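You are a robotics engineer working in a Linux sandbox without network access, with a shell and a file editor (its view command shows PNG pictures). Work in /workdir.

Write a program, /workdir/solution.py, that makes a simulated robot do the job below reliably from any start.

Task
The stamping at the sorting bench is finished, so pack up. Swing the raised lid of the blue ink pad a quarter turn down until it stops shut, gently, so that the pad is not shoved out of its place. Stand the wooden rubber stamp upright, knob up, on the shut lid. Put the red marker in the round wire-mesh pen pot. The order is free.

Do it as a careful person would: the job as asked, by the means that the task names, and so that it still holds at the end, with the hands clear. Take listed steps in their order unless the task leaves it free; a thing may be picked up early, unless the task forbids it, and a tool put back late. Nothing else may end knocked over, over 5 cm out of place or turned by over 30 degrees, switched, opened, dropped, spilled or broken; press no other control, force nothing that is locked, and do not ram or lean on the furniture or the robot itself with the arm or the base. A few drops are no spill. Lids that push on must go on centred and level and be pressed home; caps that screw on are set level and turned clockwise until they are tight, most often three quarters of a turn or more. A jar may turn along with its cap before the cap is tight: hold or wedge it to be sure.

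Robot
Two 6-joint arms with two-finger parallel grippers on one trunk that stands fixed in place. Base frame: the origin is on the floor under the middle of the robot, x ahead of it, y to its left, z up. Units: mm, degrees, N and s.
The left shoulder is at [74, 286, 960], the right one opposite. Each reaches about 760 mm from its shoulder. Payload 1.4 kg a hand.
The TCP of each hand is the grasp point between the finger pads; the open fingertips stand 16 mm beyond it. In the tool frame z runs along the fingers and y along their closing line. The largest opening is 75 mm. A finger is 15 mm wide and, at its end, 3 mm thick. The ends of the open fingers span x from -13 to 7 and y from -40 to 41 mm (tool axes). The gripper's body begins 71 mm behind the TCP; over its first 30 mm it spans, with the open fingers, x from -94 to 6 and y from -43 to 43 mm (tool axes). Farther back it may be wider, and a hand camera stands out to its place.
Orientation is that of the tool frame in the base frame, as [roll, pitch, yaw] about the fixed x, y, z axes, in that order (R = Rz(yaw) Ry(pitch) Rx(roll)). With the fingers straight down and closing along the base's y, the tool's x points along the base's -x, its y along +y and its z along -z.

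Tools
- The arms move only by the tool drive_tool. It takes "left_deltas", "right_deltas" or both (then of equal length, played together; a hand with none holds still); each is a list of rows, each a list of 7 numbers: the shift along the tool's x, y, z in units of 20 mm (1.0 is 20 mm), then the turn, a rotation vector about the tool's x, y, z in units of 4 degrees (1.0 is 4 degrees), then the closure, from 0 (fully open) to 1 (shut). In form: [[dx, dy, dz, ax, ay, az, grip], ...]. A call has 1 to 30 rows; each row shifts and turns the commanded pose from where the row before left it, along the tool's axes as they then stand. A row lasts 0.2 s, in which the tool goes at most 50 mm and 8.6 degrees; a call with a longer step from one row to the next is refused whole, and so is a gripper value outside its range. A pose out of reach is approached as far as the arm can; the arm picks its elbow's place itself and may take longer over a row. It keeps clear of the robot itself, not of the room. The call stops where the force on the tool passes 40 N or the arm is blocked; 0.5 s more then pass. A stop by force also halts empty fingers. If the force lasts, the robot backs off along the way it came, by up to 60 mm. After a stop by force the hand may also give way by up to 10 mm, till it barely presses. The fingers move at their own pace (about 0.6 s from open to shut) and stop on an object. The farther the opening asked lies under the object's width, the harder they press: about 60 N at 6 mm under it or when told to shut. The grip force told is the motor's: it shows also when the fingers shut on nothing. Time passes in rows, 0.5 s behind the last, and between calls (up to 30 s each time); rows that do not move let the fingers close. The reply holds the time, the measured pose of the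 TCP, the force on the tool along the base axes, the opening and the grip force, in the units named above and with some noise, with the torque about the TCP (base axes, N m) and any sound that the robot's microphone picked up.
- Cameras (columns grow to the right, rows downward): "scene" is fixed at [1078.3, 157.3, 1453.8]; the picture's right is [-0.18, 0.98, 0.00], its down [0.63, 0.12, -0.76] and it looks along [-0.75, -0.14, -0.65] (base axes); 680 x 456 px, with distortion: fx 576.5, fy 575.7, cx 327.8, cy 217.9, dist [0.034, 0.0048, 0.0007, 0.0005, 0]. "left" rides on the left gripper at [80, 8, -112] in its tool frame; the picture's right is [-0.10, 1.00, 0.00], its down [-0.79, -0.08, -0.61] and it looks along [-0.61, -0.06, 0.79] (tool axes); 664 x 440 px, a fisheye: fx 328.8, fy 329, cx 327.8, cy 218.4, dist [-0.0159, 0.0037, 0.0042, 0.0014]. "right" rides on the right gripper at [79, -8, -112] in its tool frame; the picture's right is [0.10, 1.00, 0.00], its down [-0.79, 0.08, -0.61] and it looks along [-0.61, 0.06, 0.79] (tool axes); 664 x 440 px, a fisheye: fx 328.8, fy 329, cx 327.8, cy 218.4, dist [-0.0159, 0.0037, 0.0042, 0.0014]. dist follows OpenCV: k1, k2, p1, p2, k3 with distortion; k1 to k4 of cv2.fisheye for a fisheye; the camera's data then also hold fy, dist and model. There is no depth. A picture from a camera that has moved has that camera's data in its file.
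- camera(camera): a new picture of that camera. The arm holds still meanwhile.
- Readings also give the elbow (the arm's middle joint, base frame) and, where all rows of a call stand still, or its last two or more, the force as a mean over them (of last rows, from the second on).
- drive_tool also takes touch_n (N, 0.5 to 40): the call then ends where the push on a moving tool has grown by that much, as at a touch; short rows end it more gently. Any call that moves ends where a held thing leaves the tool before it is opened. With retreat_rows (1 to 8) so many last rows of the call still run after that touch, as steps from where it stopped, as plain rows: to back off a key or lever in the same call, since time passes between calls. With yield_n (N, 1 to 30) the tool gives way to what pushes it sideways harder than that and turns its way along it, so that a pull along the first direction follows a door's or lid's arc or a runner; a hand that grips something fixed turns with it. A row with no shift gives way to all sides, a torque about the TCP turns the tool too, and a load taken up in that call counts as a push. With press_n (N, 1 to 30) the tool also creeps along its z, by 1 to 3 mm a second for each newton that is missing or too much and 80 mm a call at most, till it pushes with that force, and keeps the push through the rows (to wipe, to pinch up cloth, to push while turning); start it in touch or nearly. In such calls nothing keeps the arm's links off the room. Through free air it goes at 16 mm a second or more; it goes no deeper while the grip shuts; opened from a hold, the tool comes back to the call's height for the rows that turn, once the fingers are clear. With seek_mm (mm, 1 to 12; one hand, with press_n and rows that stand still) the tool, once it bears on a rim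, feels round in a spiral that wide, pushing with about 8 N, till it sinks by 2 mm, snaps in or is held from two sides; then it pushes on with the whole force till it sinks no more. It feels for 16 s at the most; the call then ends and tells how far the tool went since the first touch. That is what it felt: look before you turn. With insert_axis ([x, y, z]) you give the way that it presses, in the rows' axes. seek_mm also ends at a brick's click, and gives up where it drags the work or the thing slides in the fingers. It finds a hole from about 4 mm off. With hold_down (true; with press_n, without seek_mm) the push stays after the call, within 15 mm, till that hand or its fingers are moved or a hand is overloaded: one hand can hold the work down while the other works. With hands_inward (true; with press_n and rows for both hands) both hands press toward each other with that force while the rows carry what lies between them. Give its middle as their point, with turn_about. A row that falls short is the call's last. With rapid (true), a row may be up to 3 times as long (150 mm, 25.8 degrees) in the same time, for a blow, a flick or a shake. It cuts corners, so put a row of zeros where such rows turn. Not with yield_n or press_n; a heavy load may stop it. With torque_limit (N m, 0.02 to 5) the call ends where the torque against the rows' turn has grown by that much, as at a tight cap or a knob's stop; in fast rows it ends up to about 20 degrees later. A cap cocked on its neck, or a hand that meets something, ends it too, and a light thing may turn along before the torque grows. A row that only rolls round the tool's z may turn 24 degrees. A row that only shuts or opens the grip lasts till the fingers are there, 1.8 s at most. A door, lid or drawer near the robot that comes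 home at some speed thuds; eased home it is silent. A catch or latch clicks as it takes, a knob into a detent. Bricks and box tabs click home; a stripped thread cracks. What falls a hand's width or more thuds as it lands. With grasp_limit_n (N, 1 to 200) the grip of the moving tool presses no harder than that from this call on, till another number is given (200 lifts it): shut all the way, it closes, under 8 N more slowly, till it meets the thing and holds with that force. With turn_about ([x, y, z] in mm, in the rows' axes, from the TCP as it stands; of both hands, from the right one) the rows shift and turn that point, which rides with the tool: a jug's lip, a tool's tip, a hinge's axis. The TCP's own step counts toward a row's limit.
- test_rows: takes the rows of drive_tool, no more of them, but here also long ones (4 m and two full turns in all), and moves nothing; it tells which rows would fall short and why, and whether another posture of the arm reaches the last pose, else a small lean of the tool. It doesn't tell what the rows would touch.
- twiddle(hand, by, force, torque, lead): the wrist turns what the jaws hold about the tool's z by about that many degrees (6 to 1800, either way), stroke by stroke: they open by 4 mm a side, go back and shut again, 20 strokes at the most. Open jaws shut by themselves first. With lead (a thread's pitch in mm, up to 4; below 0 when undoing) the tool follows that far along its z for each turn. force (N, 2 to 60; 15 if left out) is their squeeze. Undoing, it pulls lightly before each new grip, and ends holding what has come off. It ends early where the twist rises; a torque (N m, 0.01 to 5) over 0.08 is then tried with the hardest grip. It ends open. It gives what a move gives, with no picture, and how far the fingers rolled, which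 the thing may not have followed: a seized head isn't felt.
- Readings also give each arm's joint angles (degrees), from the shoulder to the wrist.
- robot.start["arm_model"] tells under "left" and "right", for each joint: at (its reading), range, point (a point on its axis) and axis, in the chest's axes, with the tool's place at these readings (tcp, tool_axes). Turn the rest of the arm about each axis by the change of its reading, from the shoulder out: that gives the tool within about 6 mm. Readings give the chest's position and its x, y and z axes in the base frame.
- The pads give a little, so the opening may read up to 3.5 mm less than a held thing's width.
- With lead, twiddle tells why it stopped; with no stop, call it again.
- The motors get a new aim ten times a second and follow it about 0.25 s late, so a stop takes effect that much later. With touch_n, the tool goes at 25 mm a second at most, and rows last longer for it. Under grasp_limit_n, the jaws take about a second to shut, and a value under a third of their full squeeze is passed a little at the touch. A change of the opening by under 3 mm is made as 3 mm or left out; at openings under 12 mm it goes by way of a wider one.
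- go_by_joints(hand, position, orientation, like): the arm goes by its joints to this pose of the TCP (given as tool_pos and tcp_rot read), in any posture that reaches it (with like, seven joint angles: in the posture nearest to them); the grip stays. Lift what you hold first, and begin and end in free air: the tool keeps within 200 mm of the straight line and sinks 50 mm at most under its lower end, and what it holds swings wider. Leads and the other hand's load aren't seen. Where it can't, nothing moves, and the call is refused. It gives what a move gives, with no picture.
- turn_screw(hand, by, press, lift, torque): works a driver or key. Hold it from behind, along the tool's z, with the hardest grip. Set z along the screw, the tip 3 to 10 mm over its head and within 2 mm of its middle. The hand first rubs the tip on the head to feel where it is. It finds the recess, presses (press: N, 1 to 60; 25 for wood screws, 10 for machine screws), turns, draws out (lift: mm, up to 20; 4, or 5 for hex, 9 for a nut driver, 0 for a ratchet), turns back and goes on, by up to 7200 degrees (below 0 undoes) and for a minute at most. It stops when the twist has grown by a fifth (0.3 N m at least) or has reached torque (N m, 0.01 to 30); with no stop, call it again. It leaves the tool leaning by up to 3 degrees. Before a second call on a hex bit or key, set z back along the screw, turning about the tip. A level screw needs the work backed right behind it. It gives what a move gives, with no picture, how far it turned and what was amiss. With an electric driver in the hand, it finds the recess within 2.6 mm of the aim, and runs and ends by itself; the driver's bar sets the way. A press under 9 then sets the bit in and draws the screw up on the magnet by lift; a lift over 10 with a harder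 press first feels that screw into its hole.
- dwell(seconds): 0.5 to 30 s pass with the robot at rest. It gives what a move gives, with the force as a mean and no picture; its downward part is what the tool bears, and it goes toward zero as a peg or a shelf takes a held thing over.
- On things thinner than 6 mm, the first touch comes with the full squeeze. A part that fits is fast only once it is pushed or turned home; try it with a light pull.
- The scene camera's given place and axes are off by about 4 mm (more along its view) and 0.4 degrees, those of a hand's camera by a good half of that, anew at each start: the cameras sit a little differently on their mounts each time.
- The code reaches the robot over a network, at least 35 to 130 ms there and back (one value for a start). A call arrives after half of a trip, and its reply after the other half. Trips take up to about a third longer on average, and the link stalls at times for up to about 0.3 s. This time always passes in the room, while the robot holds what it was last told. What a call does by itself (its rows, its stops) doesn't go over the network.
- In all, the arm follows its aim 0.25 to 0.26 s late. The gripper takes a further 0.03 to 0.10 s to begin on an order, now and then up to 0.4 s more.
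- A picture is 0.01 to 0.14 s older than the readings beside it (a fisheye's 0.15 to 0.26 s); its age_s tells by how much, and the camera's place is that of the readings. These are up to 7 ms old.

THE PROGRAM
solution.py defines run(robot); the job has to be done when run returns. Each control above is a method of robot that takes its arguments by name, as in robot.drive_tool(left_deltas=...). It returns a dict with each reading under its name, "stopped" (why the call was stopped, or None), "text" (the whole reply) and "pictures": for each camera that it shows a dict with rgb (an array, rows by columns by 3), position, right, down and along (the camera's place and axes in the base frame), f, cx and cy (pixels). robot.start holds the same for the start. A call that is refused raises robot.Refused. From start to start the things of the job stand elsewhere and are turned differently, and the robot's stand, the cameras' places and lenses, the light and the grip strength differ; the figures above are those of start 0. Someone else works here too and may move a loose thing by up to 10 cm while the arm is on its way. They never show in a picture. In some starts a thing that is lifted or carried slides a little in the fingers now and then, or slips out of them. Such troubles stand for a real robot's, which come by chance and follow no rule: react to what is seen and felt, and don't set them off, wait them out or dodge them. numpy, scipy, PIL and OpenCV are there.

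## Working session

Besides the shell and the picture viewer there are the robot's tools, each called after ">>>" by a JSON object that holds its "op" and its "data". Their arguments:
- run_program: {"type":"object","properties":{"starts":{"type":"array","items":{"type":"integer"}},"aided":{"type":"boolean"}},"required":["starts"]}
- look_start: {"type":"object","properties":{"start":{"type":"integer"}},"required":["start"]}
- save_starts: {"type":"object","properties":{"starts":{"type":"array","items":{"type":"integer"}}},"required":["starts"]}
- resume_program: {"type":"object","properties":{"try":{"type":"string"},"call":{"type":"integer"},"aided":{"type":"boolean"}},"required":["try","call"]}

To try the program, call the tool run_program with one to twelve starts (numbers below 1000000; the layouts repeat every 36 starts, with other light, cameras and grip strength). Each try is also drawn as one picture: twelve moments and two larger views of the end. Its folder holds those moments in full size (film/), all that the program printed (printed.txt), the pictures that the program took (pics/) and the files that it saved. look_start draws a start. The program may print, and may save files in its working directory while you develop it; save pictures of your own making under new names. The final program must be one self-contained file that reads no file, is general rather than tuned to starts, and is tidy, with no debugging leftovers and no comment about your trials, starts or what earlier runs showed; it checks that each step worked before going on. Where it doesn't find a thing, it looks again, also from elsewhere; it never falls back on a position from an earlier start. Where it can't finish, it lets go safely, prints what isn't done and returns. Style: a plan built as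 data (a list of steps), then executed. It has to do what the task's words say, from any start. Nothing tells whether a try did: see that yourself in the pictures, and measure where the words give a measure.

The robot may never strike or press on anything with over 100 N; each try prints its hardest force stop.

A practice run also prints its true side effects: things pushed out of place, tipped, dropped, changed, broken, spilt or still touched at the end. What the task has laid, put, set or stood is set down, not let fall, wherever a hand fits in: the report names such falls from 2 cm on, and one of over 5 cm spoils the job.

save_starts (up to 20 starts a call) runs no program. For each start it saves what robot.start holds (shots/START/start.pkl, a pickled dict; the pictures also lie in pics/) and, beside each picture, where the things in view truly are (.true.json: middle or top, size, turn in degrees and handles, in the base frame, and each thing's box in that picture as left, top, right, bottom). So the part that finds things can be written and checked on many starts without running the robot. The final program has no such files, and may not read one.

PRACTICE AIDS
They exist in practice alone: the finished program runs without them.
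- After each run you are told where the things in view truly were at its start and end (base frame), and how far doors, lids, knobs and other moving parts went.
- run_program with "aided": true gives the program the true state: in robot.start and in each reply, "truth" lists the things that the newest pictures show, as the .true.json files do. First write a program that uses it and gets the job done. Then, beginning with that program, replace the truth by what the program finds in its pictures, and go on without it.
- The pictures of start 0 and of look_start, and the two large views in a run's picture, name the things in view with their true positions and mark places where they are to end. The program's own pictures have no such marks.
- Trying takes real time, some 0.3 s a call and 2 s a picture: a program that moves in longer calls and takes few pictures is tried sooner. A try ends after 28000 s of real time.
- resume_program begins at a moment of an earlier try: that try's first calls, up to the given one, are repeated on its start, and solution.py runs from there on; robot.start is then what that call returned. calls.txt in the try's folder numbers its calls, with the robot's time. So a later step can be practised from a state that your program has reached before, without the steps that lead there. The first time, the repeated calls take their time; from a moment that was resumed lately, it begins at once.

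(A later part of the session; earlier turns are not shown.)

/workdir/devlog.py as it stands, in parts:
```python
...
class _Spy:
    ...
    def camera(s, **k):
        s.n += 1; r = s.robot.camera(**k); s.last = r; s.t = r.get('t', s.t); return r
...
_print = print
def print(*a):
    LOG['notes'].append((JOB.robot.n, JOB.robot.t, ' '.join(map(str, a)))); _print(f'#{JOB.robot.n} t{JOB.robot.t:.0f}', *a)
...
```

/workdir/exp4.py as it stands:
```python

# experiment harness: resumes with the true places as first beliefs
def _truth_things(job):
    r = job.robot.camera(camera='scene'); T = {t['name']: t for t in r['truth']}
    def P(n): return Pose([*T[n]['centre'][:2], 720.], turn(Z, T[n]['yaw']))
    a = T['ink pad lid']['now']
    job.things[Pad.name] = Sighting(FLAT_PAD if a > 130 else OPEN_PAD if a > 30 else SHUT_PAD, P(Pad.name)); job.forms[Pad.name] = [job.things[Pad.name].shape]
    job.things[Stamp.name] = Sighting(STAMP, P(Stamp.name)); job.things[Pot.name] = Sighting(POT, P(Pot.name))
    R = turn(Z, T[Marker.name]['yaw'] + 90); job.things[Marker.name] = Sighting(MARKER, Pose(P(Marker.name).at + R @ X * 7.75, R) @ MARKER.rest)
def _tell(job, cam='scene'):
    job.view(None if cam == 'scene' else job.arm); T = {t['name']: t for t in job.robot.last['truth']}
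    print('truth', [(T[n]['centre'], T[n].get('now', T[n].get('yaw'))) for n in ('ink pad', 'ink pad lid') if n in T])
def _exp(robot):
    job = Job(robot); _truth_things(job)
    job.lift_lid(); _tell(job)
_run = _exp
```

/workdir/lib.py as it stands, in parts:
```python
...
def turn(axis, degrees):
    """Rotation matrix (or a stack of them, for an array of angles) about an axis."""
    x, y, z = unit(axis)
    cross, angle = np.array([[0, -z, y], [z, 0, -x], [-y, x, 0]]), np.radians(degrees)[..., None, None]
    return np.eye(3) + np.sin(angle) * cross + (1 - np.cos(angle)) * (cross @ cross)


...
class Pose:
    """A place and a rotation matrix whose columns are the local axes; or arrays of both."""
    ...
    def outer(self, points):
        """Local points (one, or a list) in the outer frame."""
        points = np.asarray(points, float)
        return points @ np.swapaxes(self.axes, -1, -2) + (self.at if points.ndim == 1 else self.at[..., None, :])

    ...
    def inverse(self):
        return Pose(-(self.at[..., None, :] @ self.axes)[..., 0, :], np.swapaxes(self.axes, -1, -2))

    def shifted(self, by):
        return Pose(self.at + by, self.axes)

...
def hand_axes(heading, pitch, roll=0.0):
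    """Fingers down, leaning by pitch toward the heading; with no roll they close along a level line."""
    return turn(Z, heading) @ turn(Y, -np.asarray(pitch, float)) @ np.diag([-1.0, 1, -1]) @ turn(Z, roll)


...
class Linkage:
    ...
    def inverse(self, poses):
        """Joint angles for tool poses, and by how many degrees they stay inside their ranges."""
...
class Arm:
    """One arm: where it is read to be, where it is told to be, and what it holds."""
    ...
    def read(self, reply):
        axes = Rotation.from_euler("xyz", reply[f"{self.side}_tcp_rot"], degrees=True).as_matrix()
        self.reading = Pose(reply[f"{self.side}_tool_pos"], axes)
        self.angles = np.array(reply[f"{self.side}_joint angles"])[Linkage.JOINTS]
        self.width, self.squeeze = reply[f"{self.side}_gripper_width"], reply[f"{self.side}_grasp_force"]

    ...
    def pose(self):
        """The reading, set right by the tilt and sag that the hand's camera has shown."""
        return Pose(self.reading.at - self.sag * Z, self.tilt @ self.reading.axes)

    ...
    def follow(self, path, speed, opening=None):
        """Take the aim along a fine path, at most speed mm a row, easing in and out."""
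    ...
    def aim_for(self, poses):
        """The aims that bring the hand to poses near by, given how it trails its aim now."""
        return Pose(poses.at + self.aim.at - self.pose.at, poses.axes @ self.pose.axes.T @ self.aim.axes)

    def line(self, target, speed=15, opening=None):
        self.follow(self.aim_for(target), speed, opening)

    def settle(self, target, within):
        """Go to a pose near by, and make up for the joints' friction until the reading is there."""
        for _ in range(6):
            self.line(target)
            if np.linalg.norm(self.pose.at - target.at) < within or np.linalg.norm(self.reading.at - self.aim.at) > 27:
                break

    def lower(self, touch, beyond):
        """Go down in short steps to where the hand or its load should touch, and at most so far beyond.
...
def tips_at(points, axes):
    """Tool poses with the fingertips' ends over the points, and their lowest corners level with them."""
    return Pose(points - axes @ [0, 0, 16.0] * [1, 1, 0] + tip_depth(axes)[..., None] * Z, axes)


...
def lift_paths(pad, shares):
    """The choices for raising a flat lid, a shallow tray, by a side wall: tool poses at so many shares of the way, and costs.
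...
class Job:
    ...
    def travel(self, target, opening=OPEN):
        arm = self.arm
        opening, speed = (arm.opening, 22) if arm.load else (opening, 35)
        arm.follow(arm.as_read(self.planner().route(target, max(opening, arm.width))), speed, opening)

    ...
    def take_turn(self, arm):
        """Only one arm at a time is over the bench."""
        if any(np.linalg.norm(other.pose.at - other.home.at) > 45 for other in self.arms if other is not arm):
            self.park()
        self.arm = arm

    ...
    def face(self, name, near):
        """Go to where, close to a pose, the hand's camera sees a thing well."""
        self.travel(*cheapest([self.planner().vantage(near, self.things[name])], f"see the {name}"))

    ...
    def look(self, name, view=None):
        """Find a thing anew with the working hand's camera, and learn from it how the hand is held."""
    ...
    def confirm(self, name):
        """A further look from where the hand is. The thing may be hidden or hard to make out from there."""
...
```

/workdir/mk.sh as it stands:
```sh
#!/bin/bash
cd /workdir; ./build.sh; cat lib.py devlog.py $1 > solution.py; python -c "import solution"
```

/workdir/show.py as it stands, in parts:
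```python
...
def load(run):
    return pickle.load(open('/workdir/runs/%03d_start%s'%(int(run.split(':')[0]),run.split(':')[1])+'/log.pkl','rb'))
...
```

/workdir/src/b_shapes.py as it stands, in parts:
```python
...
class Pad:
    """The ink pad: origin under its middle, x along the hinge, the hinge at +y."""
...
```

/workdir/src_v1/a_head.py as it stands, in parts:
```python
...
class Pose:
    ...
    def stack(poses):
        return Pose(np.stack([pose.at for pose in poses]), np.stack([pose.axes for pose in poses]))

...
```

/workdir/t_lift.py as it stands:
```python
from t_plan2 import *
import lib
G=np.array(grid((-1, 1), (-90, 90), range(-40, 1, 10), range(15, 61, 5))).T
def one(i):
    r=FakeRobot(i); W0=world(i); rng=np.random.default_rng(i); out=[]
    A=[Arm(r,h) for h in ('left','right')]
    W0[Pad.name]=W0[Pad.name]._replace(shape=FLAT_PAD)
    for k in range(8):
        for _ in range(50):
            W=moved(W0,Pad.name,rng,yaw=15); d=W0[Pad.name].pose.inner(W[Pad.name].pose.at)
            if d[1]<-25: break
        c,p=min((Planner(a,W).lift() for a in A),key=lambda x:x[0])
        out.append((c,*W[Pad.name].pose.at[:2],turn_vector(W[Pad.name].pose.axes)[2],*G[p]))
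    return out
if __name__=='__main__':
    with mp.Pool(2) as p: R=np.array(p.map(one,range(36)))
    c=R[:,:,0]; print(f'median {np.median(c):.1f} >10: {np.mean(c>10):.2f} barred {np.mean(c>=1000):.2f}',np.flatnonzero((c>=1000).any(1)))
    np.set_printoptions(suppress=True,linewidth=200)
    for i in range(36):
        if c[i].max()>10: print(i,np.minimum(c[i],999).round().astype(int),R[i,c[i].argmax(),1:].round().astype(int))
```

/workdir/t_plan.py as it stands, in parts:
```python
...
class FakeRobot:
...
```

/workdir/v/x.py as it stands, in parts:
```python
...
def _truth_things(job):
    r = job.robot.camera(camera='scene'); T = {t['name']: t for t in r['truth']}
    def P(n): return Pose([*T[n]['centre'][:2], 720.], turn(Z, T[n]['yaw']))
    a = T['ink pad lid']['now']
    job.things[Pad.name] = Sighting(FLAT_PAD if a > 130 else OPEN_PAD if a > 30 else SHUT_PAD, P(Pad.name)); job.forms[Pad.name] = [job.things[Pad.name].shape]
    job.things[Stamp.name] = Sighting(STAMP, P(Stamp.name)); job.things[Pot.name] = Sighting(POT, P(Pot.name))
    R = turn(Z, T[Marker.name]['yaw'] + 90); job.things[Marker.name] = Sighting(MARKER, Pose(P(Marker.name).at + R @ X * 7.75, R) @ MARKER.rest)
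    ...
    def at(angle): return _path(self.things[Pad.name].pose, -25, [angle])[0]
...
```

```bash
cd /workdir; export OMP_NUM_THREADS=1 OPENBLAS_NUM_THREADS=1; cat > t_lift2.py <<'E'
from t_lift import *
np.set_printoptions(suppress=True,linewidth=200)
for i,x,y,yaw in [(1,572,-150,-8),(2,568,-18,-159),(0,504,-81,84),(5,603,-40,101),(12,645,-75,159),(17,523,-123,110),(24,624,-147,-11),(30,531,-120,-22),(35,585,-79,-21),(23,502,-303,-101)]:
    r=FakeRobot(i); pad=Pose([x,y,720.],turn(Z,yaw)); paths,cost=lift_paths(pad,np.linspace(0,1,5))
    for h in ('left','right'):
        a=Arm(r,h); q,s=a.linkage.inverse(paths); m=np.where(cost<1000,s.min(1),-99); k=m.argmax()
        print(i,h,G[k],'slack',s[k].round(),q[k,s[k].argmin()].round())
print(a.linkage.range, a.base)
E
python t_lift2.py
```

```text
1 left [ -1. -90. -40.  15.] slack [ -3.  -4. -90. -90. -90.] [ 34.  83.  14.  68.  63. -61.]
1 right [ -1. -90.   0.  15.] slack [-4. -3. -2.  0.  7.] [ 24.  70.  51.  60.  90. 122.]
2 left [ -1. -90. -40.  15.] slack [-90. -90. -90. -90. -90.] [ 37.  90.  14. 111. 110. 154.]
2 right [ -1. -90. -40.  15.] slack [-90. -90. -90. -90. -90.] [  12.   89.   14.   84.   51. -101.]
0 left [ -1. -90. -40.  15.] slack [ 49.  47.  20. -90. -90.] [47. 82. 14. 79. 95. 41.]
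0 right [ -1. -90. -40.  15.] slack [ 42.  43.  56.  44. -90.] [18. 83. 14. 97. 84. 23.]
5 left [ -1. -90. -40.  15.] slack [-90. -90. -90. -90. -90.] [ 48.  90.  14.  53. 124.  52.]
5 right [ -1. -90. -40.  15.] slack [ 67.  69.  67. -90. -90.] [21. 81. 14. 77. 91. 10.]
12 left [ -1. -90. -40.  15.] slack [-90. -90. -90. -90. -90.] [ 44.  90.  14.  95. 126. 119.]
12 right [ -1. -90. -40.  15.] slack [-90. -90. -90. -90. -90.] [  4.  89.  14.  57.  54. -58.]
17 left [ -1. -90. -40.  15.] slack [-90. -90. -90. -90. -90.] [ 59.  89.  14.  68. 129.  76.]
17 right [ -1. -90. -40.  15.] slack [ 41.  42.  57.  41. -90.] [15. 84. 14. 97. 91. -4.]
24 left [ -1. -90. -40.  15.] slack [-90. -90. -90. -90. -90.] [ 26.  89.  14.  65.  52. -71.]
24 right [ -1. -90. -40.  15.] slack [-90. -90. -90. -90.   4.] [ 32.  90.  14. 106. 118. 140.]
30 left [ -1. -90. -40.  15.] slack [-90. -90. -90. -90. -90.] [ 26.  89.  14.  74.  50. -85.]
30 right [ -1. -90.   0.  15.] slack [-23. -23. -22. -20. -15.] [ 29.  68.  55.  58.  90. 141.]
35 left [ -1. -90. -40.  15.] slack [-90. -90. -90. -90. -90.] [ 20.  89.  14.  78.  50. -91.]
35 right [ -1. -90. -40.  15.] slack [-90. -90. -90. -90. -16.] [ 37.  90.  14. 111. 110. 154.]
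23 left [ -1. -90. -40.  15.] slack [-90. -90. -90. -90. -90.] [  43.   90.   14.  111.   70. -154.]
23 right [ -1. -90.   0.  15.] slack [-46. -46. -46. -45. -43.] [   5.   67.   56.   57.   90. -164.]
[[-148.  173.]
 [ -88.  118.]
 [   2.  175.]
 [ -88.   88.]
 [   2.  178.]
 [-118.  118.]] [  59.94  -300.112  919.1  ]
```

```bash
cd /workdir; export OMP_NUM_THREADS=1 OPENBLAS_NUM_THREADS=1; cat > exp8.py <<'E'

def _lid(job):
    r = job.robot.robot.camera(camera='scene' if job.arm.pose.at[2] > 900 else job.arm.side); T = {t['name']: t for t in r['truth']}
    return T['ink pad']['centre'], T['ink pad']['yaw'], T['ink pad lid']['now']
def _tip(pad, axes, r, e, w=75.):
    r, e = np.asarray(r, float), np.radians(e)
    tips = [0, 36, 0.] + np.stack([0 * r, r * np.cos(e), r * np.sin(e)], -1)
    finger = -np.sign(axes[2, 1]) * w / 2 * axes[:, 1]
    return tips_at(pad.outer(tips) - finger, axes)
def _exp(robot):
    job = Job(robot); _truth_things(job); self = job
    arm = self.arms[1]; self.take_turn(arm)
    for slope, speed, intr in ((30, 12, 14), (15, 12, 14), (30, 5, 14), (40, 20, 20)):
        pad = lambda: self.things[Pad.name].pose
        axes = pad().axes @ turn(X, -slope) @ hand_axes(0, 0)
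        self.face(Pad.name, _tip(pad(), axes, 80, 0).shifted(110 * Z)); self.look(Pad.name)
        self.travel(_tip(pad(), axes, 80, 0).shifted(60 * Z)); self.confirm(Pad.name)
        arm.settle(_tip(pad(), axes, 80, 0).shifted(25 * Z), 3)
        h = arm.lower(_tip(pad(), axes, 80, 0), 12); arm.sag += h; a = _lid(self)
        arm.line(arm.pose.shifted(4 * Z), 5)
        arm.line(_tip(pad(), axes, 71, 0), 3); b = _lid(self)
        e = np.array([0, 1, 5, 10, 20, 30, 45, 60, 75]); r = np.interp(e, [0, 1, 45, 75], [71, 68, 70 - intr, 50 - intr / 2])
        arm.follow(arm.aim_for(_tip(pad(), axes, r, e)), speed); c = _lid(self)
        _print(slope, speed, intr, round(h, 1), a, b, c)
        if c[2] < 170: break
        arm.line(arm.pose.shifted(50 * Z))
_run = _exp
E
cat exp4.py exp8.py > v/x.py; ./mk.sh v/x.py
```

```text
(no output)
```

>>> {"op": "resume_program", "data": {"try": "011_start19", "call": 18, "aided": true}}

```text
start 19: the program ran to its end; ended at 62 s after 5 calls; force stops 0; side effects: none; picture: runs/022_start19/film.png
truly, at the start (base frame, mm): ink pad lid middle [500.0, -94.0, 764.0], turned to 85.0 degrees (shut 0.0, open 180.0); rubber stamp middle [351.0, -317.0, 759.0], turned 153.0 degrees; ink pad middle [500.0, -133.0, 726.0], turned 0.0 degrees; red marker middle [515.0, 55.0, 727.0], turned -90.0 degrees; pen pot middle [347.0, 146.0, 769.0], turned 17.0 degrees; marker cap middle [581.0, 55.0, 727.0], turned -90.0 degrees
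truly, at the end (base frame, mm): ink pad lid middle [553.0, -105.0, 723.0], turned to 180.0 degrees (shut 0.0, open 180.0); rubber stamp middle [351.0, -317.0, 759.0], turned 153.0 degrees; ink pad middle [565.0, -177.0, 726.0], turned 9.0 degrees; red marker middle [515.0, 55.0, 727.0], turned -90.0 degrees; pen pot middle [347.0, 146.0, 769.0], turned 17.0 degrees; marker cap middle [581.0, 55.0, 727.0], turned -90.0 degrees; oblong clear tub middle [749.0, -9.0, 754.0], turned -92.0 degrees; oblong transfer offcut middle [750.0, -277.0, 725.0], its own corners [[735.0, -252.0, 724.0], [737.0, -304.0, 724.0], [765.0, -303.0, 724.0], [763.0, -251.0, 724.0]], 100% lying open; cut-out transfer middle [773.0, -261.0, 725.0], its own corners [[746.0, -236.0, 724.0], [747.0, -285.0, 726.0], [799.0, -267.0, 724.0], [799.0, -254.0, 724.0]], 100% lying open
truly, parts that move: ink pad lid turns from 0 (shut) to 180 (open) degrees: 85 at the start, 85 to 180 on the way, 180 at the end
Traceback (most recent call last):
  File "solution.py", line 1484, in run
    try: _run(_Spy(robot))
         ~~~~^^^^^^^^^^^^^
  File "solution.py", line 1519, in _exp
    self.travel(_tip(pad(), axes, 80, 0).shifted(60 * Z)); self.confirm(Pad.name)
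    ~~~~~~~~~~~^^^^^^^^^^^^^^^^^^^^^^^^^^^^^^^^^^^^^^^^^^
  File "solution.py", line 1046, in travel
    arm.follow(arm.as_read(self.planner().route(target, max(opening, arm.width))), speed, opening)
                           ~~~~~~~~~~~~~~~~~~~~^^^^^^^^^^^^^^^^^^^^^^^^^^^^^^^^^
  File "solution.py", line 884, in route
    return cheapest(options, f"move the {self.arm.side} hand")[0]
           ~~~~~~~~^^^^^^^^^^^^^^^^^^^^^^^^^^^^^^^^^^^^^^^^^^^
  File "solution.py", line 824, in cheapest
    raise Setback(f"there is no free way to {what}")
<run_path>.Setback: there is no free way to move the right hand
```

```bash
cd /workdir; export OMP_NUM_THREADS=1 OPENBLAS_NUM_THREADS=1; python - <<'E'
from show import *
L=load('15:19'); print(L['moves'][-10]['rot'],L['moves'][-10]['q'])
E
sed -i 's/hand_axes(0, 0)/hand_axes(0, 12)/; s/((30, 12, 14), (15, 12, 14), (30, 5, 14), (40, 20, 20))/((25, 12, 14), (12, 12, 14), (25, 5, 14), (25, 25, 20))/' exp8.py; cat exp4.py exp8.py > v/x.py; ./mk.sh v/x.py
```

```text
[-151.8, 23.7, -157.1] [31.7, 65.8, 0.0, 60.2, 35.1, 121.5, 9.5]
```

>>> {"op": "resume_program", "data": {"try": "011_start19", "call": 18, "aided": true}}

```text
start 19: the program ran to its end; ended at 62 s after 5 calls; force stops 0; side effects: none; picture: runs/023_start19/film.png
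truly, at the start (base frame, mm): ink pad lid middle [500.0, -94.0, 764.0], turned to 85.0 degrees (shut 0.0, open 180.0); rubber stamp middle [351.0, -317.0, 759.0], turned 153.0 degrees; ink pad middle [500.0, -133.0, 726.0], turned 0.0 degrees; red marker middle [515.0, 55.0, 727.0], turned -90.0 degrees; pen pot middle [347.0, 146.0, 769.0], turned 17.0 degrees; marker cap middle [581.0, 55.0, 727.0], turned -90.0 degrees
truly, at the end (base frame, mm): ink pad lid middle [553.0, -105.0, 723.0], turned to 180.0 degrees (shut 0.0, open 180.0); rubber stamp middle [351.0, -317.0, 759.0], turned 153.0 degrees; ink pad middle [565.0, -177.0, 726.0], turned 9.0 degrees; red marker middle [515.0, 55.0, 727.0], turned -90.0 degrees; pen pot middle [347.0, 146.0, 769.0], turned 17.0 degrees; marker cap middle [581.0, 55.0, 727.0], turned -90.0 degrees; oblong clear tub middle [749.0, -9.0, 754.0], turned -92.0 degrees; oblong transfer offcut middle [750.0, -277.0, 725.0], its own corners [[735.0, -252.0, 724.0], [737.0, -304.0, 724.0], [765.0, -303.0, 724.0], [763.0, -251.0, 724.0]], 100% lying open; cut-out transfer middle [773.0, -261.0, 725.0], its own corners [[746.0, -236.0, 724.0], [747.0, -285.0, 726.0], [799.0, -267.0, 724.0], [799.0, -254.0, 724.0]], 100% lying open; coral bowl middle [914.0, -161.0, 763.0], turned -90.0 degrees; blank grey slip middle [743.0, -493.0, 731.0], its own corners [[731.0, -466.0, 730.0], [734.0, -521.0, 730.0], [755.0, -520.0, 730.0], [752.0, -465.0, 729.0]], 100% lying open
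truly, parts that move: ink pad lid turns from 0 (shut) to 180 (open) degrees: 85 at the start, 85 to 180 on the way, 180 at the end
Traceback (most recent call last):
  File "solution.py", line 1484, in run
    try: _run(_Spy(robot))
         ~~~~^^^^^^^^^^^^^
  File "solution.py", line 1519, in _exp
    self.travel(_tip(pad(), axes, 80, 0).shifted(60 * Z)); self.confirm(Pad.name)
    ~~~~~~~~~~~^^^^^^^^^^^^^^^^^^^^^^^^^^^^^^^^^^^^^^^^^^
  File "solution.py", line 1046, in travel
    arm.follow(arm.as_read(self.planner().route(target, max(opening, arm.width))), speed, opening)
                           ~~~~~~~~~~~~~~~~~~~~^^^^^^^^^^^^^^^^^^^^^^^^^^^^^^^^^
  File "solution.py", line 884, in route
    return cheapest(options, f"move the {self.arm.side} hand")[0]
           ~~~~~~~~^^^^^^^^^^^^^^^^^^^^^^^^^^^^^^^^^^^^^^^^^^^
  File "solution.py", line 824, in cheapest
    raise Setback(f"there is no free way to {what}")
<run_path>.Setback: there is no free way to move the right hand
```

```bash
cd /workdir; export OMP_NUM_THREADS=1 OPENBLAS_NUM_THREADS=1; sed -i 's/hand_axes(0, 12)/hand_axes(0, 24)/' exp8.py; cat exp4.py exp8.py > v/x.py; ./mk.sh v/x.py
```

```text
(no output)
```

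>>> {"op": "resume_program", "data": {"try": "011_start19", "call": 18, "aided": true}}

```text
start 19: the program ran to its end; ended at 168 s after 90 calls; force stops 0; side effects: ink pad was pushed out of place; picture: runs/024_start19/film.png
truly, at the start (base frame, mm): ink pad lid middle [500.0, -94.0, 764.0], turned to 85.0 degrees (shut 0.0, open 180.0); rubber stamp middle [351.0, -317.0, 759.0], turned 153.0 degrees; ink pad middle [500.0, -133.0, 726.0], turned 0.0 degrees; red marker middle [515.0, 55.0, 727.0], turned -90.0 degrees; pen pot middle [347.0, 146.0, 769.0], turned 17.0 degrees; marker cap middle [581.0, 55.0, 727.0], turned -90.0 degrees
truly, at the end (base frame, mm): ink pad lid middle [576.0, -220.0, 723.0], turned to 180.0 degrees (shut 0.0, open 180.0); rubber stamp middle [351.0, -317.0, 759.0], turned 153.0 degrees; ink pad middle [589.0, -292.0, 726.0], turned 11.0 degrees; red marker middle [515.0, 55.0, 727.0], turned -90.0 degrees; pen pot middle [347.0, 146.0, 769.0], turned 17.0 degrees; oblong transfer offcut middle [750.0, -277.0, 725.0], its own corners [[735.0, -252.0, 724.0], [737.0, -304.0, 724.0], [765.0, -303.0, 724.0], [763.0, -251.0, 724.0]], 100% lying open; cut-out transfer middle [773.0, -261.0, 725.0], its own corners [[746.0, -236.0, 724.0], [747.0, -285.0, 726.0], [799.0, -267.0, 724.0], [799.0, -254.0, 724.0]], 100% lying open; pointed transfer offcut middle [786.0, -311.0, 724.0], its own corners [[771.0, -301.0, 724.0], [771.0, -301.0, 724.0], [797.0, -323.0, 724.0], [800.0, -302.0, 724.0]], 100% lying open; oblong clear tub middle [749.0, -9.0, 754.0], turned -92.0 degrees; marker cap middle [581.0, 55.0, 727.0], turned -90.0 degrees; blank grey slip middle [743.0, -493.0, 731.0], its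 own corners [[731.0, -466.0, 730.0], [734.0, -521.0, 730.0], [755.0, -520.0, 730.0], [752.0, -465.0, 729.0]], 100% lying open; coral bowl middle [914.0, -161.0, 763.0], turned -90.0 degrees; transfer sheet middle [869.0, -469.0, 728.0], its own corners [[700.0, -381.0, 724.0], [899.0, -658.0, 730.0], [1039.0, -557.0, 727.0], [840.0, -281.0, 724.0]], 100% lying open; yellow note middle [922.0, -388.0, 726.0], its own corners [[885.0, -374.0, 725.0], [908.0, -425.0, 728.0], [959.0, -403.0, 729.0], [936.0, -351.0, 727.0]], 100% lying open; large catalogue cover middle [777.0, -561.0, 728.0], turned to -0.0 degrees (shut 0.0, open 178.0); large catalogue middle [777.0, -561.0, 726.0], turned -89.0 degrees
truly, parts that move: ink pad lid turns from 0 (shut) to 180 (open) degrees: 85 at the start, 85 to 180 on the way, 180 at the end; large catalogue cover turns from 0 (shut) to 178 (open) degrees: -0 at the start, -0 to -0 on the way, -0 at the end
25 12 14 0.7 ([565.0, -177.0, 726.0], 9.0, 180.0) ([565.0, -177.0, 726.0], 9.0, 180.0) ([572.0, -203.0, 726.0], 13.0, 180.0)
12 12 14 4.8 ([572.0, -203.0, 726.0], 13.0, 180.0) ([572.0, -203.0, 726.0], 13.0, 180.0) ([580.0, -235.0, 726.0], 14.0, 180.0)
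25 5 14 5.1 ([580.0, -235.0, 726.0], 14.0, 180.0) ([580.0, -235.0, 726.0], 14.0, 180.0) ([586.0, -253.0, 726.0], 15.0, 180.0)
25 25 20 -1.8 ([586.0, -253.0, 726.0], 15.0, 180.0) ([586.0, -254.0, 726.0], 14.0, 180.0) ([589.0, -292.0, 726.0], 11.0, 180.0)
```

```bash
cd /workdir; export OMP_NUM_THREADS=1 OPENBLAS_NUM_THREADS=1; python - <<'E'
s=open('exp8.py').read()
s=s.replace("tips = [0, 36, 0.] +","tips = [0, 36, 8.] +").replace("80, 0)","80, -5.8)").replace("71, 0), 3)","72, -6.4), 3)")
s=s.replace("((25, 12, 14), (12, 12, 14), (25, 5, 14), (25, 25, 20))","((25, 12, 4), (25, 12, 8), (25, 25, 8), (25, 6, 8))")
s=s.replace("e = np.array([0, 1, 5, 10, 20, 30, 45, 60, 75]); r = np.interp(e, [0, 1, 45, 75], [71, 68, 70 - intr, 50 - intr / 2])","e = np.array([-6.4, -5.5, 0, 5, 10, 20, 30, 45, 60, 75, 90, 100]); r = np.interp(e, [-6.4, -5.5, 55, 90], [72, 68, 69 - intr, 58])")
open('exp8.py','w').write(s)
E
cat exp4.py exp8.py > v/x.py; ./mk.sh v/x.py
```

```text
(no output)
```

>>> {"op": "resume_program", "data": {"try": "011_start19", "call": 18, "aided": true}}

```text
start 19: the program ran to its end; ended at 178 s after 99 calls; force stops 0; side effects: ink pad was pushed out of place; picture: runs/025_start19/film.png
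truly, at the start (base frame, mm): ink pad lid middle [500.0, -94.0, 764.0], turned to 85.0 degrees (shut 0.0, open 180.0); rubber stamp middle [351.0, -317.0, 759.0], turned 153.0 degrees; ink pad middle [500.0, -133.0, 726.0], turned 0.0 degrees; red marker middle [515.0, 55.0, 727.0], turned -90.0 degrees; pen pot middle [347.0, 146.0, 769.0], turned 17.0 degrees; marker cap middle [581.0, 55.0, 727.0], turned -90.0 degrees
truly, at the end (base frame, mm): ink pad lid middle [558.0, -156.0, 723.0], turned to 180.0 degrees (shut 0.0, open 180.0); rubber stamp middle [351.0, -317.0, 759.0], turned 153.0 degrees; ink pad middle [575.0, -227.0, 726.0], turned 14.0 degrees; red marker middle [515.0, 55.0, 727.0], turned -90.0 degrees; pen pot middle [347.0, 146.0, 769.0], turned 17.0 degrees; oblong transfer offcut middle [750.0, -277.0, 725.0], its own corners [[735.0, -252.0, 724.0], [737.0, -304.0, 724.0], [765.0, -303.0, 724.0], [763.0, -251.0, 724.0]], 100% lying open; cut-out transfer middle [773.0, -261.0, 725.0], its own corners [[746.0, -236.0, 724.0], [747.0, -285.0, 726.0], [799.0, -267.0, 724.0], [799.0, -254.0, 724.0]], 100% lying open; pointed transfer offcut middle [786.0, -311.0, 724.0], its own corners [[771.0, -301.0, 724.0], [771.0, -301.0, 724.0], [797.0, -323.0, 724.0], [800.0, -302.0, 724.0]], 100% lying open; oblong clear tub middle [749.0, -9.0, 754.0], turned -92.0 degrees; marker cap middle [581.0, 55.0, 727.0], turned -90.0 degrees; blank grey slip middle [743.0, -493.0, 731.0], its own corners [[731.0, -466.0, 730.0], [734.0, -521.0, 730.0], [755.0, -520.0, 730.0], [752.0, -465.0, 729.0]], 100% lying open; coral bowl middle [914.0, -161.0, 763.0], turned -90.0 degrees; transfer sheet middle [869.0, -469.0, 728.0], its own corners [[700.0,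 -381.0, 724.0], [899.0, -658.0, 730.0], [1039.0, -557.0, 727.0], [840.0, -281.0, 724.0]], 100% lying open; yellow note middle [922.0, -388.0, 726.0], its own corners [[885.0, -374.0, 725.0], [908.0, -425.0, 728.0], [959.0, -403.0, 729.0], [936.0, -351.0, 727.0]], 100% lying open; large catalogue cover middle [777.0, -561.0, 728.0], turned to -0.0 degrees (shut 0.0, open 178.0); large catalogue middle [777.0, -561.0, 726.0], turned -89.0 degrees
truly, parts that move: ink pad lid turns from 0 (shut) to 180 (open) degrees: 85 at the start, 85 to 180 on the way, 180 at the end; large catalogue cover turns from 0 (shut) to 178 (open) degrees: -0 at the start, -0 to -0 on the way, -0 at the end
25 12 4 8.7 ([565.0, -177.0, 726.0], 9.0, 180.0) ([565.0, -178.0, 726.0], 9.0, 180.0) ([566.0, -186.0, 726.0], 11.0, 180.0)
25 12 8 7.5 ([566.0, -186.0, 726.0], 11.0, 180.0) ([566.0, -186.0, 726.0], 11.0, 180.0) ([569.0, -201.0, 726.0], 12.0, 180.0)
25 25 8 6.2 ([569.0, -201.0, 726.0], 12.0, 180.0) ([570.0, -202.0, 726.0], 11.0, 180.0) ([572.0, -216.0, 726.0], 12.0, 180.0)
25 6 8 5.6 ([572.0, -216.0, 726.0], 12.0, 180.0) ([572.0, -216.0, 726.0], 12.0, 180.0) ([575.0, -227.0, 726.0], 14.0, 180.0)
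```

```bash
cd /workdir; ls; wc -l src/*; cat src/a_head.py src/b_shapes.py
```

```text
bench.py
build.sh
bview.py
data.py
dev.py
devlog.py
e1.py
ed.py
exp1.py
exp2.py
exp3.py
exp4.py
exp5.py
exp6.py
exp7.py
exp8.py
f_job_old.py
gal.py
hist.py
kin0.py
lib.py
mk.sh
pics
runs
sheet.py
shots
show.py
solution.py
src
src_v1
start0
t2.py
t3.py
t4.py
t5.py
t6.py
t7.py
t_b.py
t_c.py
t_col.py
t_col2.py
t_ease.py
t_false.py
t_fing.py
t_fp.py
t_hand.py
t_held.py
t_lift.py
t_lift2.py
t_low.py
t_os.py
t_plan.py
t_plan2.py
t_plan3.py
t_scene.py
v
   97 src/a_head.py
  178 src/b_shapes.py
  275 src/c_view.py
  228 src/d_arm.py
  248 src/e_plan.py
  397 src/f_job.py
 1423 total
"""Pack up the stamping bench: shut the ink pad, stand the stamp on it, put the marker in the pen pot.

Units are mm and degrees, in the robot's base frame unless a name says otherwise.
"""
from collections import namedtuple
from itertools import combinations_with_replacement, product

import cv2
import numpy as np
from scipy.spatial import ConvexHull
from scipy.spatial.transform import Rotation

BENCH_Z = 720.0
X, Y, Z = np.eye(3)


# ---------------------------------------------------------------- geometry

def unit(v):
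    v = np.asarray(v, float)
    return v / np.maximum(np.linalg.norm(v, axis=-1, keepdims=True), 1e-9)


def turn(axis, degrees):
    """Rotation matrix (or a stack of them, for an array of angles) about an axis."""
    x, y, z = unit(axis)
    cross, angle = np.array([[0, -z, y], [z, 0, -x], [-y, x, 0]]), np.radians(degrees)[..., None, None]
    return np.eye(3) + np.sin(angle) * cross + (1 - np.cos(angle)) * (cross @ cross)


def turn_vector(matrix):
    return Rotation.from_matrix(matrix).as_rotvec(degrees=True)


def turn_onto(a, b):
    """The least rotation that takes direction a to direction b."""
    return Rotation.align_vectors([b], [a])[0].as_matrix()


def ramp(value, low, high):
    return np.clip((value - low) / (high - low), 0, 1)


def spaced(low, high, step):
    """Middles of the equal pieces, about a step long, of an interval."""
    count = max(1, round((high - low) / step))
    return low + (np.arange(count) + 0.5) * (high - low) / count


class Pose:
    """A place and a rotation matrix whose columns are the local axes; or arrays of both."""

    def __init__(self, at, axes=np.eye(3)):
        at, axes = np.asarray(at, float), np.asarray(axes, float)
        shape = np.broadcast_shapes(at.shape[:-1], axes.shape[:-2])
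        self.at, self.axes = np.broadcast_to(at, (*shape, 3)), np.broadcast_to(axes, (*shape, 3, 3))

    @staticmethod
    def join(*paths):
        """Single poses and lists of them, one after the other."""
        return Pose(np.vstack([path.at for path in paths]), np.vstack([path.axes.reshape(-1, 3, 3) for path in paths]))

    def __getitem__(self, index):
        return Pose(self.at[index], self.axes[index])

    def __matmul__(self, other):
        return Pose((self.axes @ other.at[..., None])[..., 0] + self.at, self.axes @ other.axes)

    def outer(self, points):
        """Local points (one, or a list) in the outer frame."""
        points = np.asarray(points, float)
        return points @ np.swapaxes(self.axes, -1, -2) + (self.at if points.ndim == 1 else self.at[..., None, :])

    def inner(self, points):
        """Outer points in the frame of a single pose."""
        return (np.asarray(points, float) - self.at) @ self.axes

    def inverse(self):
        return Pose(-(self.at[..., None, :] @ self.axes)[..., 0, :], np.swapaxes(self.axes, -1, -2))

    def shifted(self, by):
        return Pose(self.at + by, self.axes)

    def backed(self, distance):
        return self.shifted(-distance * self.axes[..., 2])

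    def toward(self, other, shares):
        """Poses so many shares of the straight way to another."""
        turns = Rotation.from_rotvec(np.outer(shares, turn_vector(other.axes @ self.axes.T)), degrees=True)
        return Pose(self.at + np.outer(shares, other.at - self.at), turns.as_matrix() @ self.axes)


ORIGIN = Pose(np.zeros(3))


def angle_between(poses, other):
    return np.linalg.norm(turn_vector(poses.axes @ other.axes.T), axis=-1)


# ---------------------------------------------------------------- what the things look like

EDGE_BINS = 12
WOOD, RED, WHITE, GREY, TIN, FELT, LID, HIDDEN, CLOTH = COLOURS = range(EDGE_BINS, EDGE_BINS + 9)

# Outline points with their tangents, and points that should show a colour, in the thing's own frame.
Template = namedtuple("Template", "points tangents spots colours")


class Box:
    def __init__(self, low, high, pose=ORIGIN):
        self.low, self.high, self.pose = np.array(low, float), np.array(high, float), pose

    def outline(self, eye, step):
        points, tangents = [], []
        for axis, corner in product(range(3), product(*zip(self.low, self.high))):
            if corner[axis] == self.low[axis] and self.high[axis] - self.low[axis] > 10:
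                line = np.outer(spaced(0, self.high[axis] - self.low[axis], step), np.eye(3)[axis]) + corner
                points.append(self.pose.outer(line))
                tangents.append(np.tile(self.pose.axes[:, axis], (len(line), 1)))
        return np.vstack(points), np.vstack(tangents)

    def covers(self, eye, points, beyond):
        """Whether the sight line to each point (with beyond: also past it) runs through the box."""
        start = self.pose.inner(eye)
        ray = self.pose.inner(points) - start + 1e-9
        a, b = (self.low + 0.5 - start) / ray, (self.high - 0.5 - start) / ray
        enter, leave = np.minimum(a, b).max(1), np.maximum(a, b).min(1)
        return (enter < leave) & (beyond | (enter < 1))

    def distance(self, points):
        local = self.pose.inner(points)
        return np.linalg.norm(local - np.clip(local, self.low, self.high), axis=-1)


class Ball:
    def __init__(self, middle, radius):
        self.middle, self.radius = np.array(middle, float), radius

    def outline(self, eye, step):
        sight = unit(self.middle - eye)
        spokes = turn(sight, spaced(0, 360, np.degrees(step / self.radius))) @ unit(np.cross(sight, [0.6, 0.7, 0.1]))
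        return self.middle + self.radius * spokes, np.cross(sight, spokes)

    def covers(self, eye, points, beyond):
        ray = unit(points - eye)
        depth = ray @ (self.middle - eye)
        near = np.linalg.norm(eye + depth[:, None] * ray - self.middle, axis=1) < self.radius - 0.5
        return near & (beyond | (depth < np.linalg.norm(points - eye, axis=1)))

    def distance(self, points):
        return np.linalg.norm(points - self.middle, axis=-1) - self.radius


class Post:
    """An upright cylinder."""

    def __init__(self, foot, radius, height):
        self.foot, self.radius, self.height = np.array(foot, float), radius, height

    def distance(self, points):
        x, y, z = np.moveaxis(points - self.foot, -1, 0)
        return np.hypot(np.maximum(np.hypot(x, y) - self.radius, 0), z - np.clip(z, 0, self.height))


def seen_outline(solids, eye, step, silhouette):
    points, tangents = map(np.vstack, zip(*(solid.outline(eye, step) for solid in solids)))
    hidden = np.any([solid.covers(eye, points, silhouette) for solid in solids], axis=0)
    return points[~hidden], tangents[~hidden]


def ring(radius, height, step):
    spokes = turn(Z, spaced(0, 360, np.degrees(step / radius))) @ X
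    return radius * spokes + height * Z, np.cross(Z, spokes)


def painted(*groups):
    spots = np.vstack([np.reshape(points, (-1, 3)) for _, points in groups]).astype(float)
    return spots, np.concatenate([np.full(np.size(points) // 3, colour) for colour, points in groups])


class Pad:
    """The ink pad: origin under its middle, x along the hinge, the hinge at +y."""
    name = "ink pad"
    HALF_LENGTH, HALF_WIDTH, HINGE_Z, TOP, WALL = 55.0, 36.0, 8.0, 15.0, 3.0
    rest, key_spot, key_colour, span = ORIGIN, 8 * Z, TIN, 66.0

    def __init__(self, lid_angle, lid_colour, fair):
        self.lid_angle, self.lid_colour, self.fair = lid_angle, lid_colour, fair
        self.yaws = np.arange(0, 360 if lid_angle else 180, 7.5)
        a, b = self.HALF_LENGTH, self.HALF_WIDTH
        self.lid = Pose(np.array([0, b, self.HINGE_Z]), turn(X, -lid_angle))
        self.solids = [Box([-a, -b, 0], [a, b, self.TOP])] if not lid_angle else [
            Box([-a, -b, 5], [a, b, 7]),
            Box([5.5 - a, 4.5 - b, 8.8], [a - 5.5, b - 4.5, 10]),
            Box([0.5 - a, 0.5 - 2 * b, 0], [a - 0.5, -1, 7.5], self.lid)]

    def template(self, eye, step):
        face = np.array(list(product([-36, -12, 12, 36], [-18, 18], [10.0])))
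        lid = self.lid.outer(face - [0, self.HALF_WIDTH, 5])
        behind = 122 if self.lid_angle > 90 else 50
        around = [*product([-35, 35], [-50, behind], [0]), (-69, 0, 0), (69, 0, 0)]
        hidden = self.solids[-1].covers(eye, face, False)
        faces = [(FELT, face[~hidden]), (HIDDEN, face[hidden]), (self.lid_colour, lid[::2])] if self.lid_angle else [(LID, lid)]
        return Template(*seen_outline(self.solids, eye, 2 * step, False), *painted(*faces, (CLOTH, around)))


class Stamp:
    """The stamp: origin under its foot, z up to the knob, x along the block."""
    name = "rubber stamp"
    KNOB, KNOB_RADIUS = 60.5 * Z, 16.3
    key_spot, key_colour, span = 20 * Z, WOOD, 45.0
    solids = [Box([-30, -15, 3], [30, 15, 16]), Ball(KNOB, KNOB_RADIUS), Ball(47 * Z, 11), Ball(36 * Z, 7), Ball(25 * Z, 8)]
    balls = np.array([[0, 0, 60.5, 17], [0, 0, 36, 12], *product([-22, 0, 22], [-7, 7], [10], [10])], float)

    def __init__(self, rest, fair):
        self.rest, self.fair, self.upright = rest, fair, rest.axes[2, 2] > 0.99
        self.yaws = np.arange(0, 180 if self.upright else 360, 15.0)

    def template(self, eye, step):
        points, tangents = seen_outline(self.solids, eye, step, True)
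        middles = np.where(points[:, 2:] > 30, self.KNOB, 12 * Z)
        away = np.cross(tangents, unit(points - eye))
        around = points + 6 * unit(away * np.sum(away * (points - middles), axis=1, keepdims=True))
        around = around[points[:, 2] < 22]
        wood = [*product([-22, 22], [-8, 8], [16]), *product([-8, 8], [-8, 8], [61]), (0, 0, 40), (0, 0, 20)]
        return Template(points, tangents, *painted((WOOD, wood), (CLOTH, around[::max(1, len(around) // 6)])))


class Marker:
    """The marker: origin at the white end, z along it to the cap's end."""
    name = "red marker"
    LENGTH, RADIUS, BARREL = 164.5, 7.0, (20.0, 118.5)
    rest = Pose(np.array([-LENGTH / 2, 0, RADIUS]), turn(Y, 90))
    key_spot, key_colour, span, yaws, fair = LENGTH / 2 * Z, RED, LENGTH / 2, np.arange(0, 360, 5.0), 0.38
    solids = [Post((0, 0, 0), RADIUS + 1, LENGTH)]
    balls = np.array([[0, 0, z, 8] for z in np.linspace(7, LENGTH - 7, 12)])

    def template(self, eye, step):
        side = unit(np.cross(Z, eye))
        front = np.cross(side, Z) * self.RADIUS

        def along(low, high, offsets, gap):
            return np.array([z * Z + offset * side for z in spaced(low, high, gap) for offset in offsets])

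        sides = along(2, self.LENGTH - 2, (-self.RADIUS, self.RADIUS), 3 * step)
        bands = [z * Z + front + offset * side for z in self.BARREL for offset in (-2, 2)]
        ends = [z * Z + front * np.sign((eye[2] - z) * (1 if z else -1)) * -0.8 for z in (0, self.LENGTH)]
        tangents = [Z] * len(sides) + [side] * (len(bands) + len(ends))
        return Template(np.vstack([sides, bands, ends]), np.array(tangents), *painted(
            (WHITE, along(2, 14, (-2, 2), 6) + front), (RED, along(*self.BARREL, (-4, 4), 17) + 0.8 * front),
            (GREY, along(122, self.LENGTH, (-3, 3), 14) + 0.9 * front), (CLOTH, along(0, self.LENGTH, (-14, 14), 55))))


class Pot:
    """The pen pot: origin under its middle."""
    name = "pen pot"
    RADIUS, HEIGHT = 40.0, 98.0
    rest, key_spot, key_colour, span, yaws, fair = ORIGIN, 2 * Z, GREY, RADIUS, np.zeros(1), 0.32

    def __init__(self, *contents):
        self.solids = [Post((0, 0, 0), self.RADIUS + 1, self.HEIGHT), *contents]

    def template(self, eye, step):
        rim, rim_tangents = ring(self.RADIUS - 1.5, self.HEIGHT - 2, 2 * step)
        across = 2.4 * unit(np.cross(rim_tangents, rim - eye))
        foot, foot_tangents = ring(self.RADIUS, 1.5, step)
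        foot[foot @ eye < self.RADIUS ** 2, 2] = 8
        return Template(np.vstack([rim + across, rim - across, foot]), np.vstack([rim_tangents, rim_tangents, foot_tangents]),
                        *painted((GREY, rim[::max(1, len(rim) // 10)]), (GREY, ring(30, 2, 20)[0]), (CLOTH, ring(52, 0, 32)[0])))


SHUT_PAD, OPEN_PAD, FLAT_PAD, MARKER = Pad(0.0, LID, 0.48), Pad(85.0, TIN, 0.42), Pad(180.0, LID, 0.45), Marker()
POT, FULL_POT = Pot(), Pot(Post(Pot.HEIGHT * Z, 68, 70))
STAMP, STAMP_ON_LID = Stamp(ORIGIN, 0.36), Stamp(Pose(Pad.TOP * Z), 0.36)
STAMP_ON_SIDE, STAMP_ON_END = Stamp(Pose([0, 20, 16], turn(X, 90)), 0.39), Stamp(Pose([-20, 0, 35], turn(Y, 108.5)), 0.43)
```

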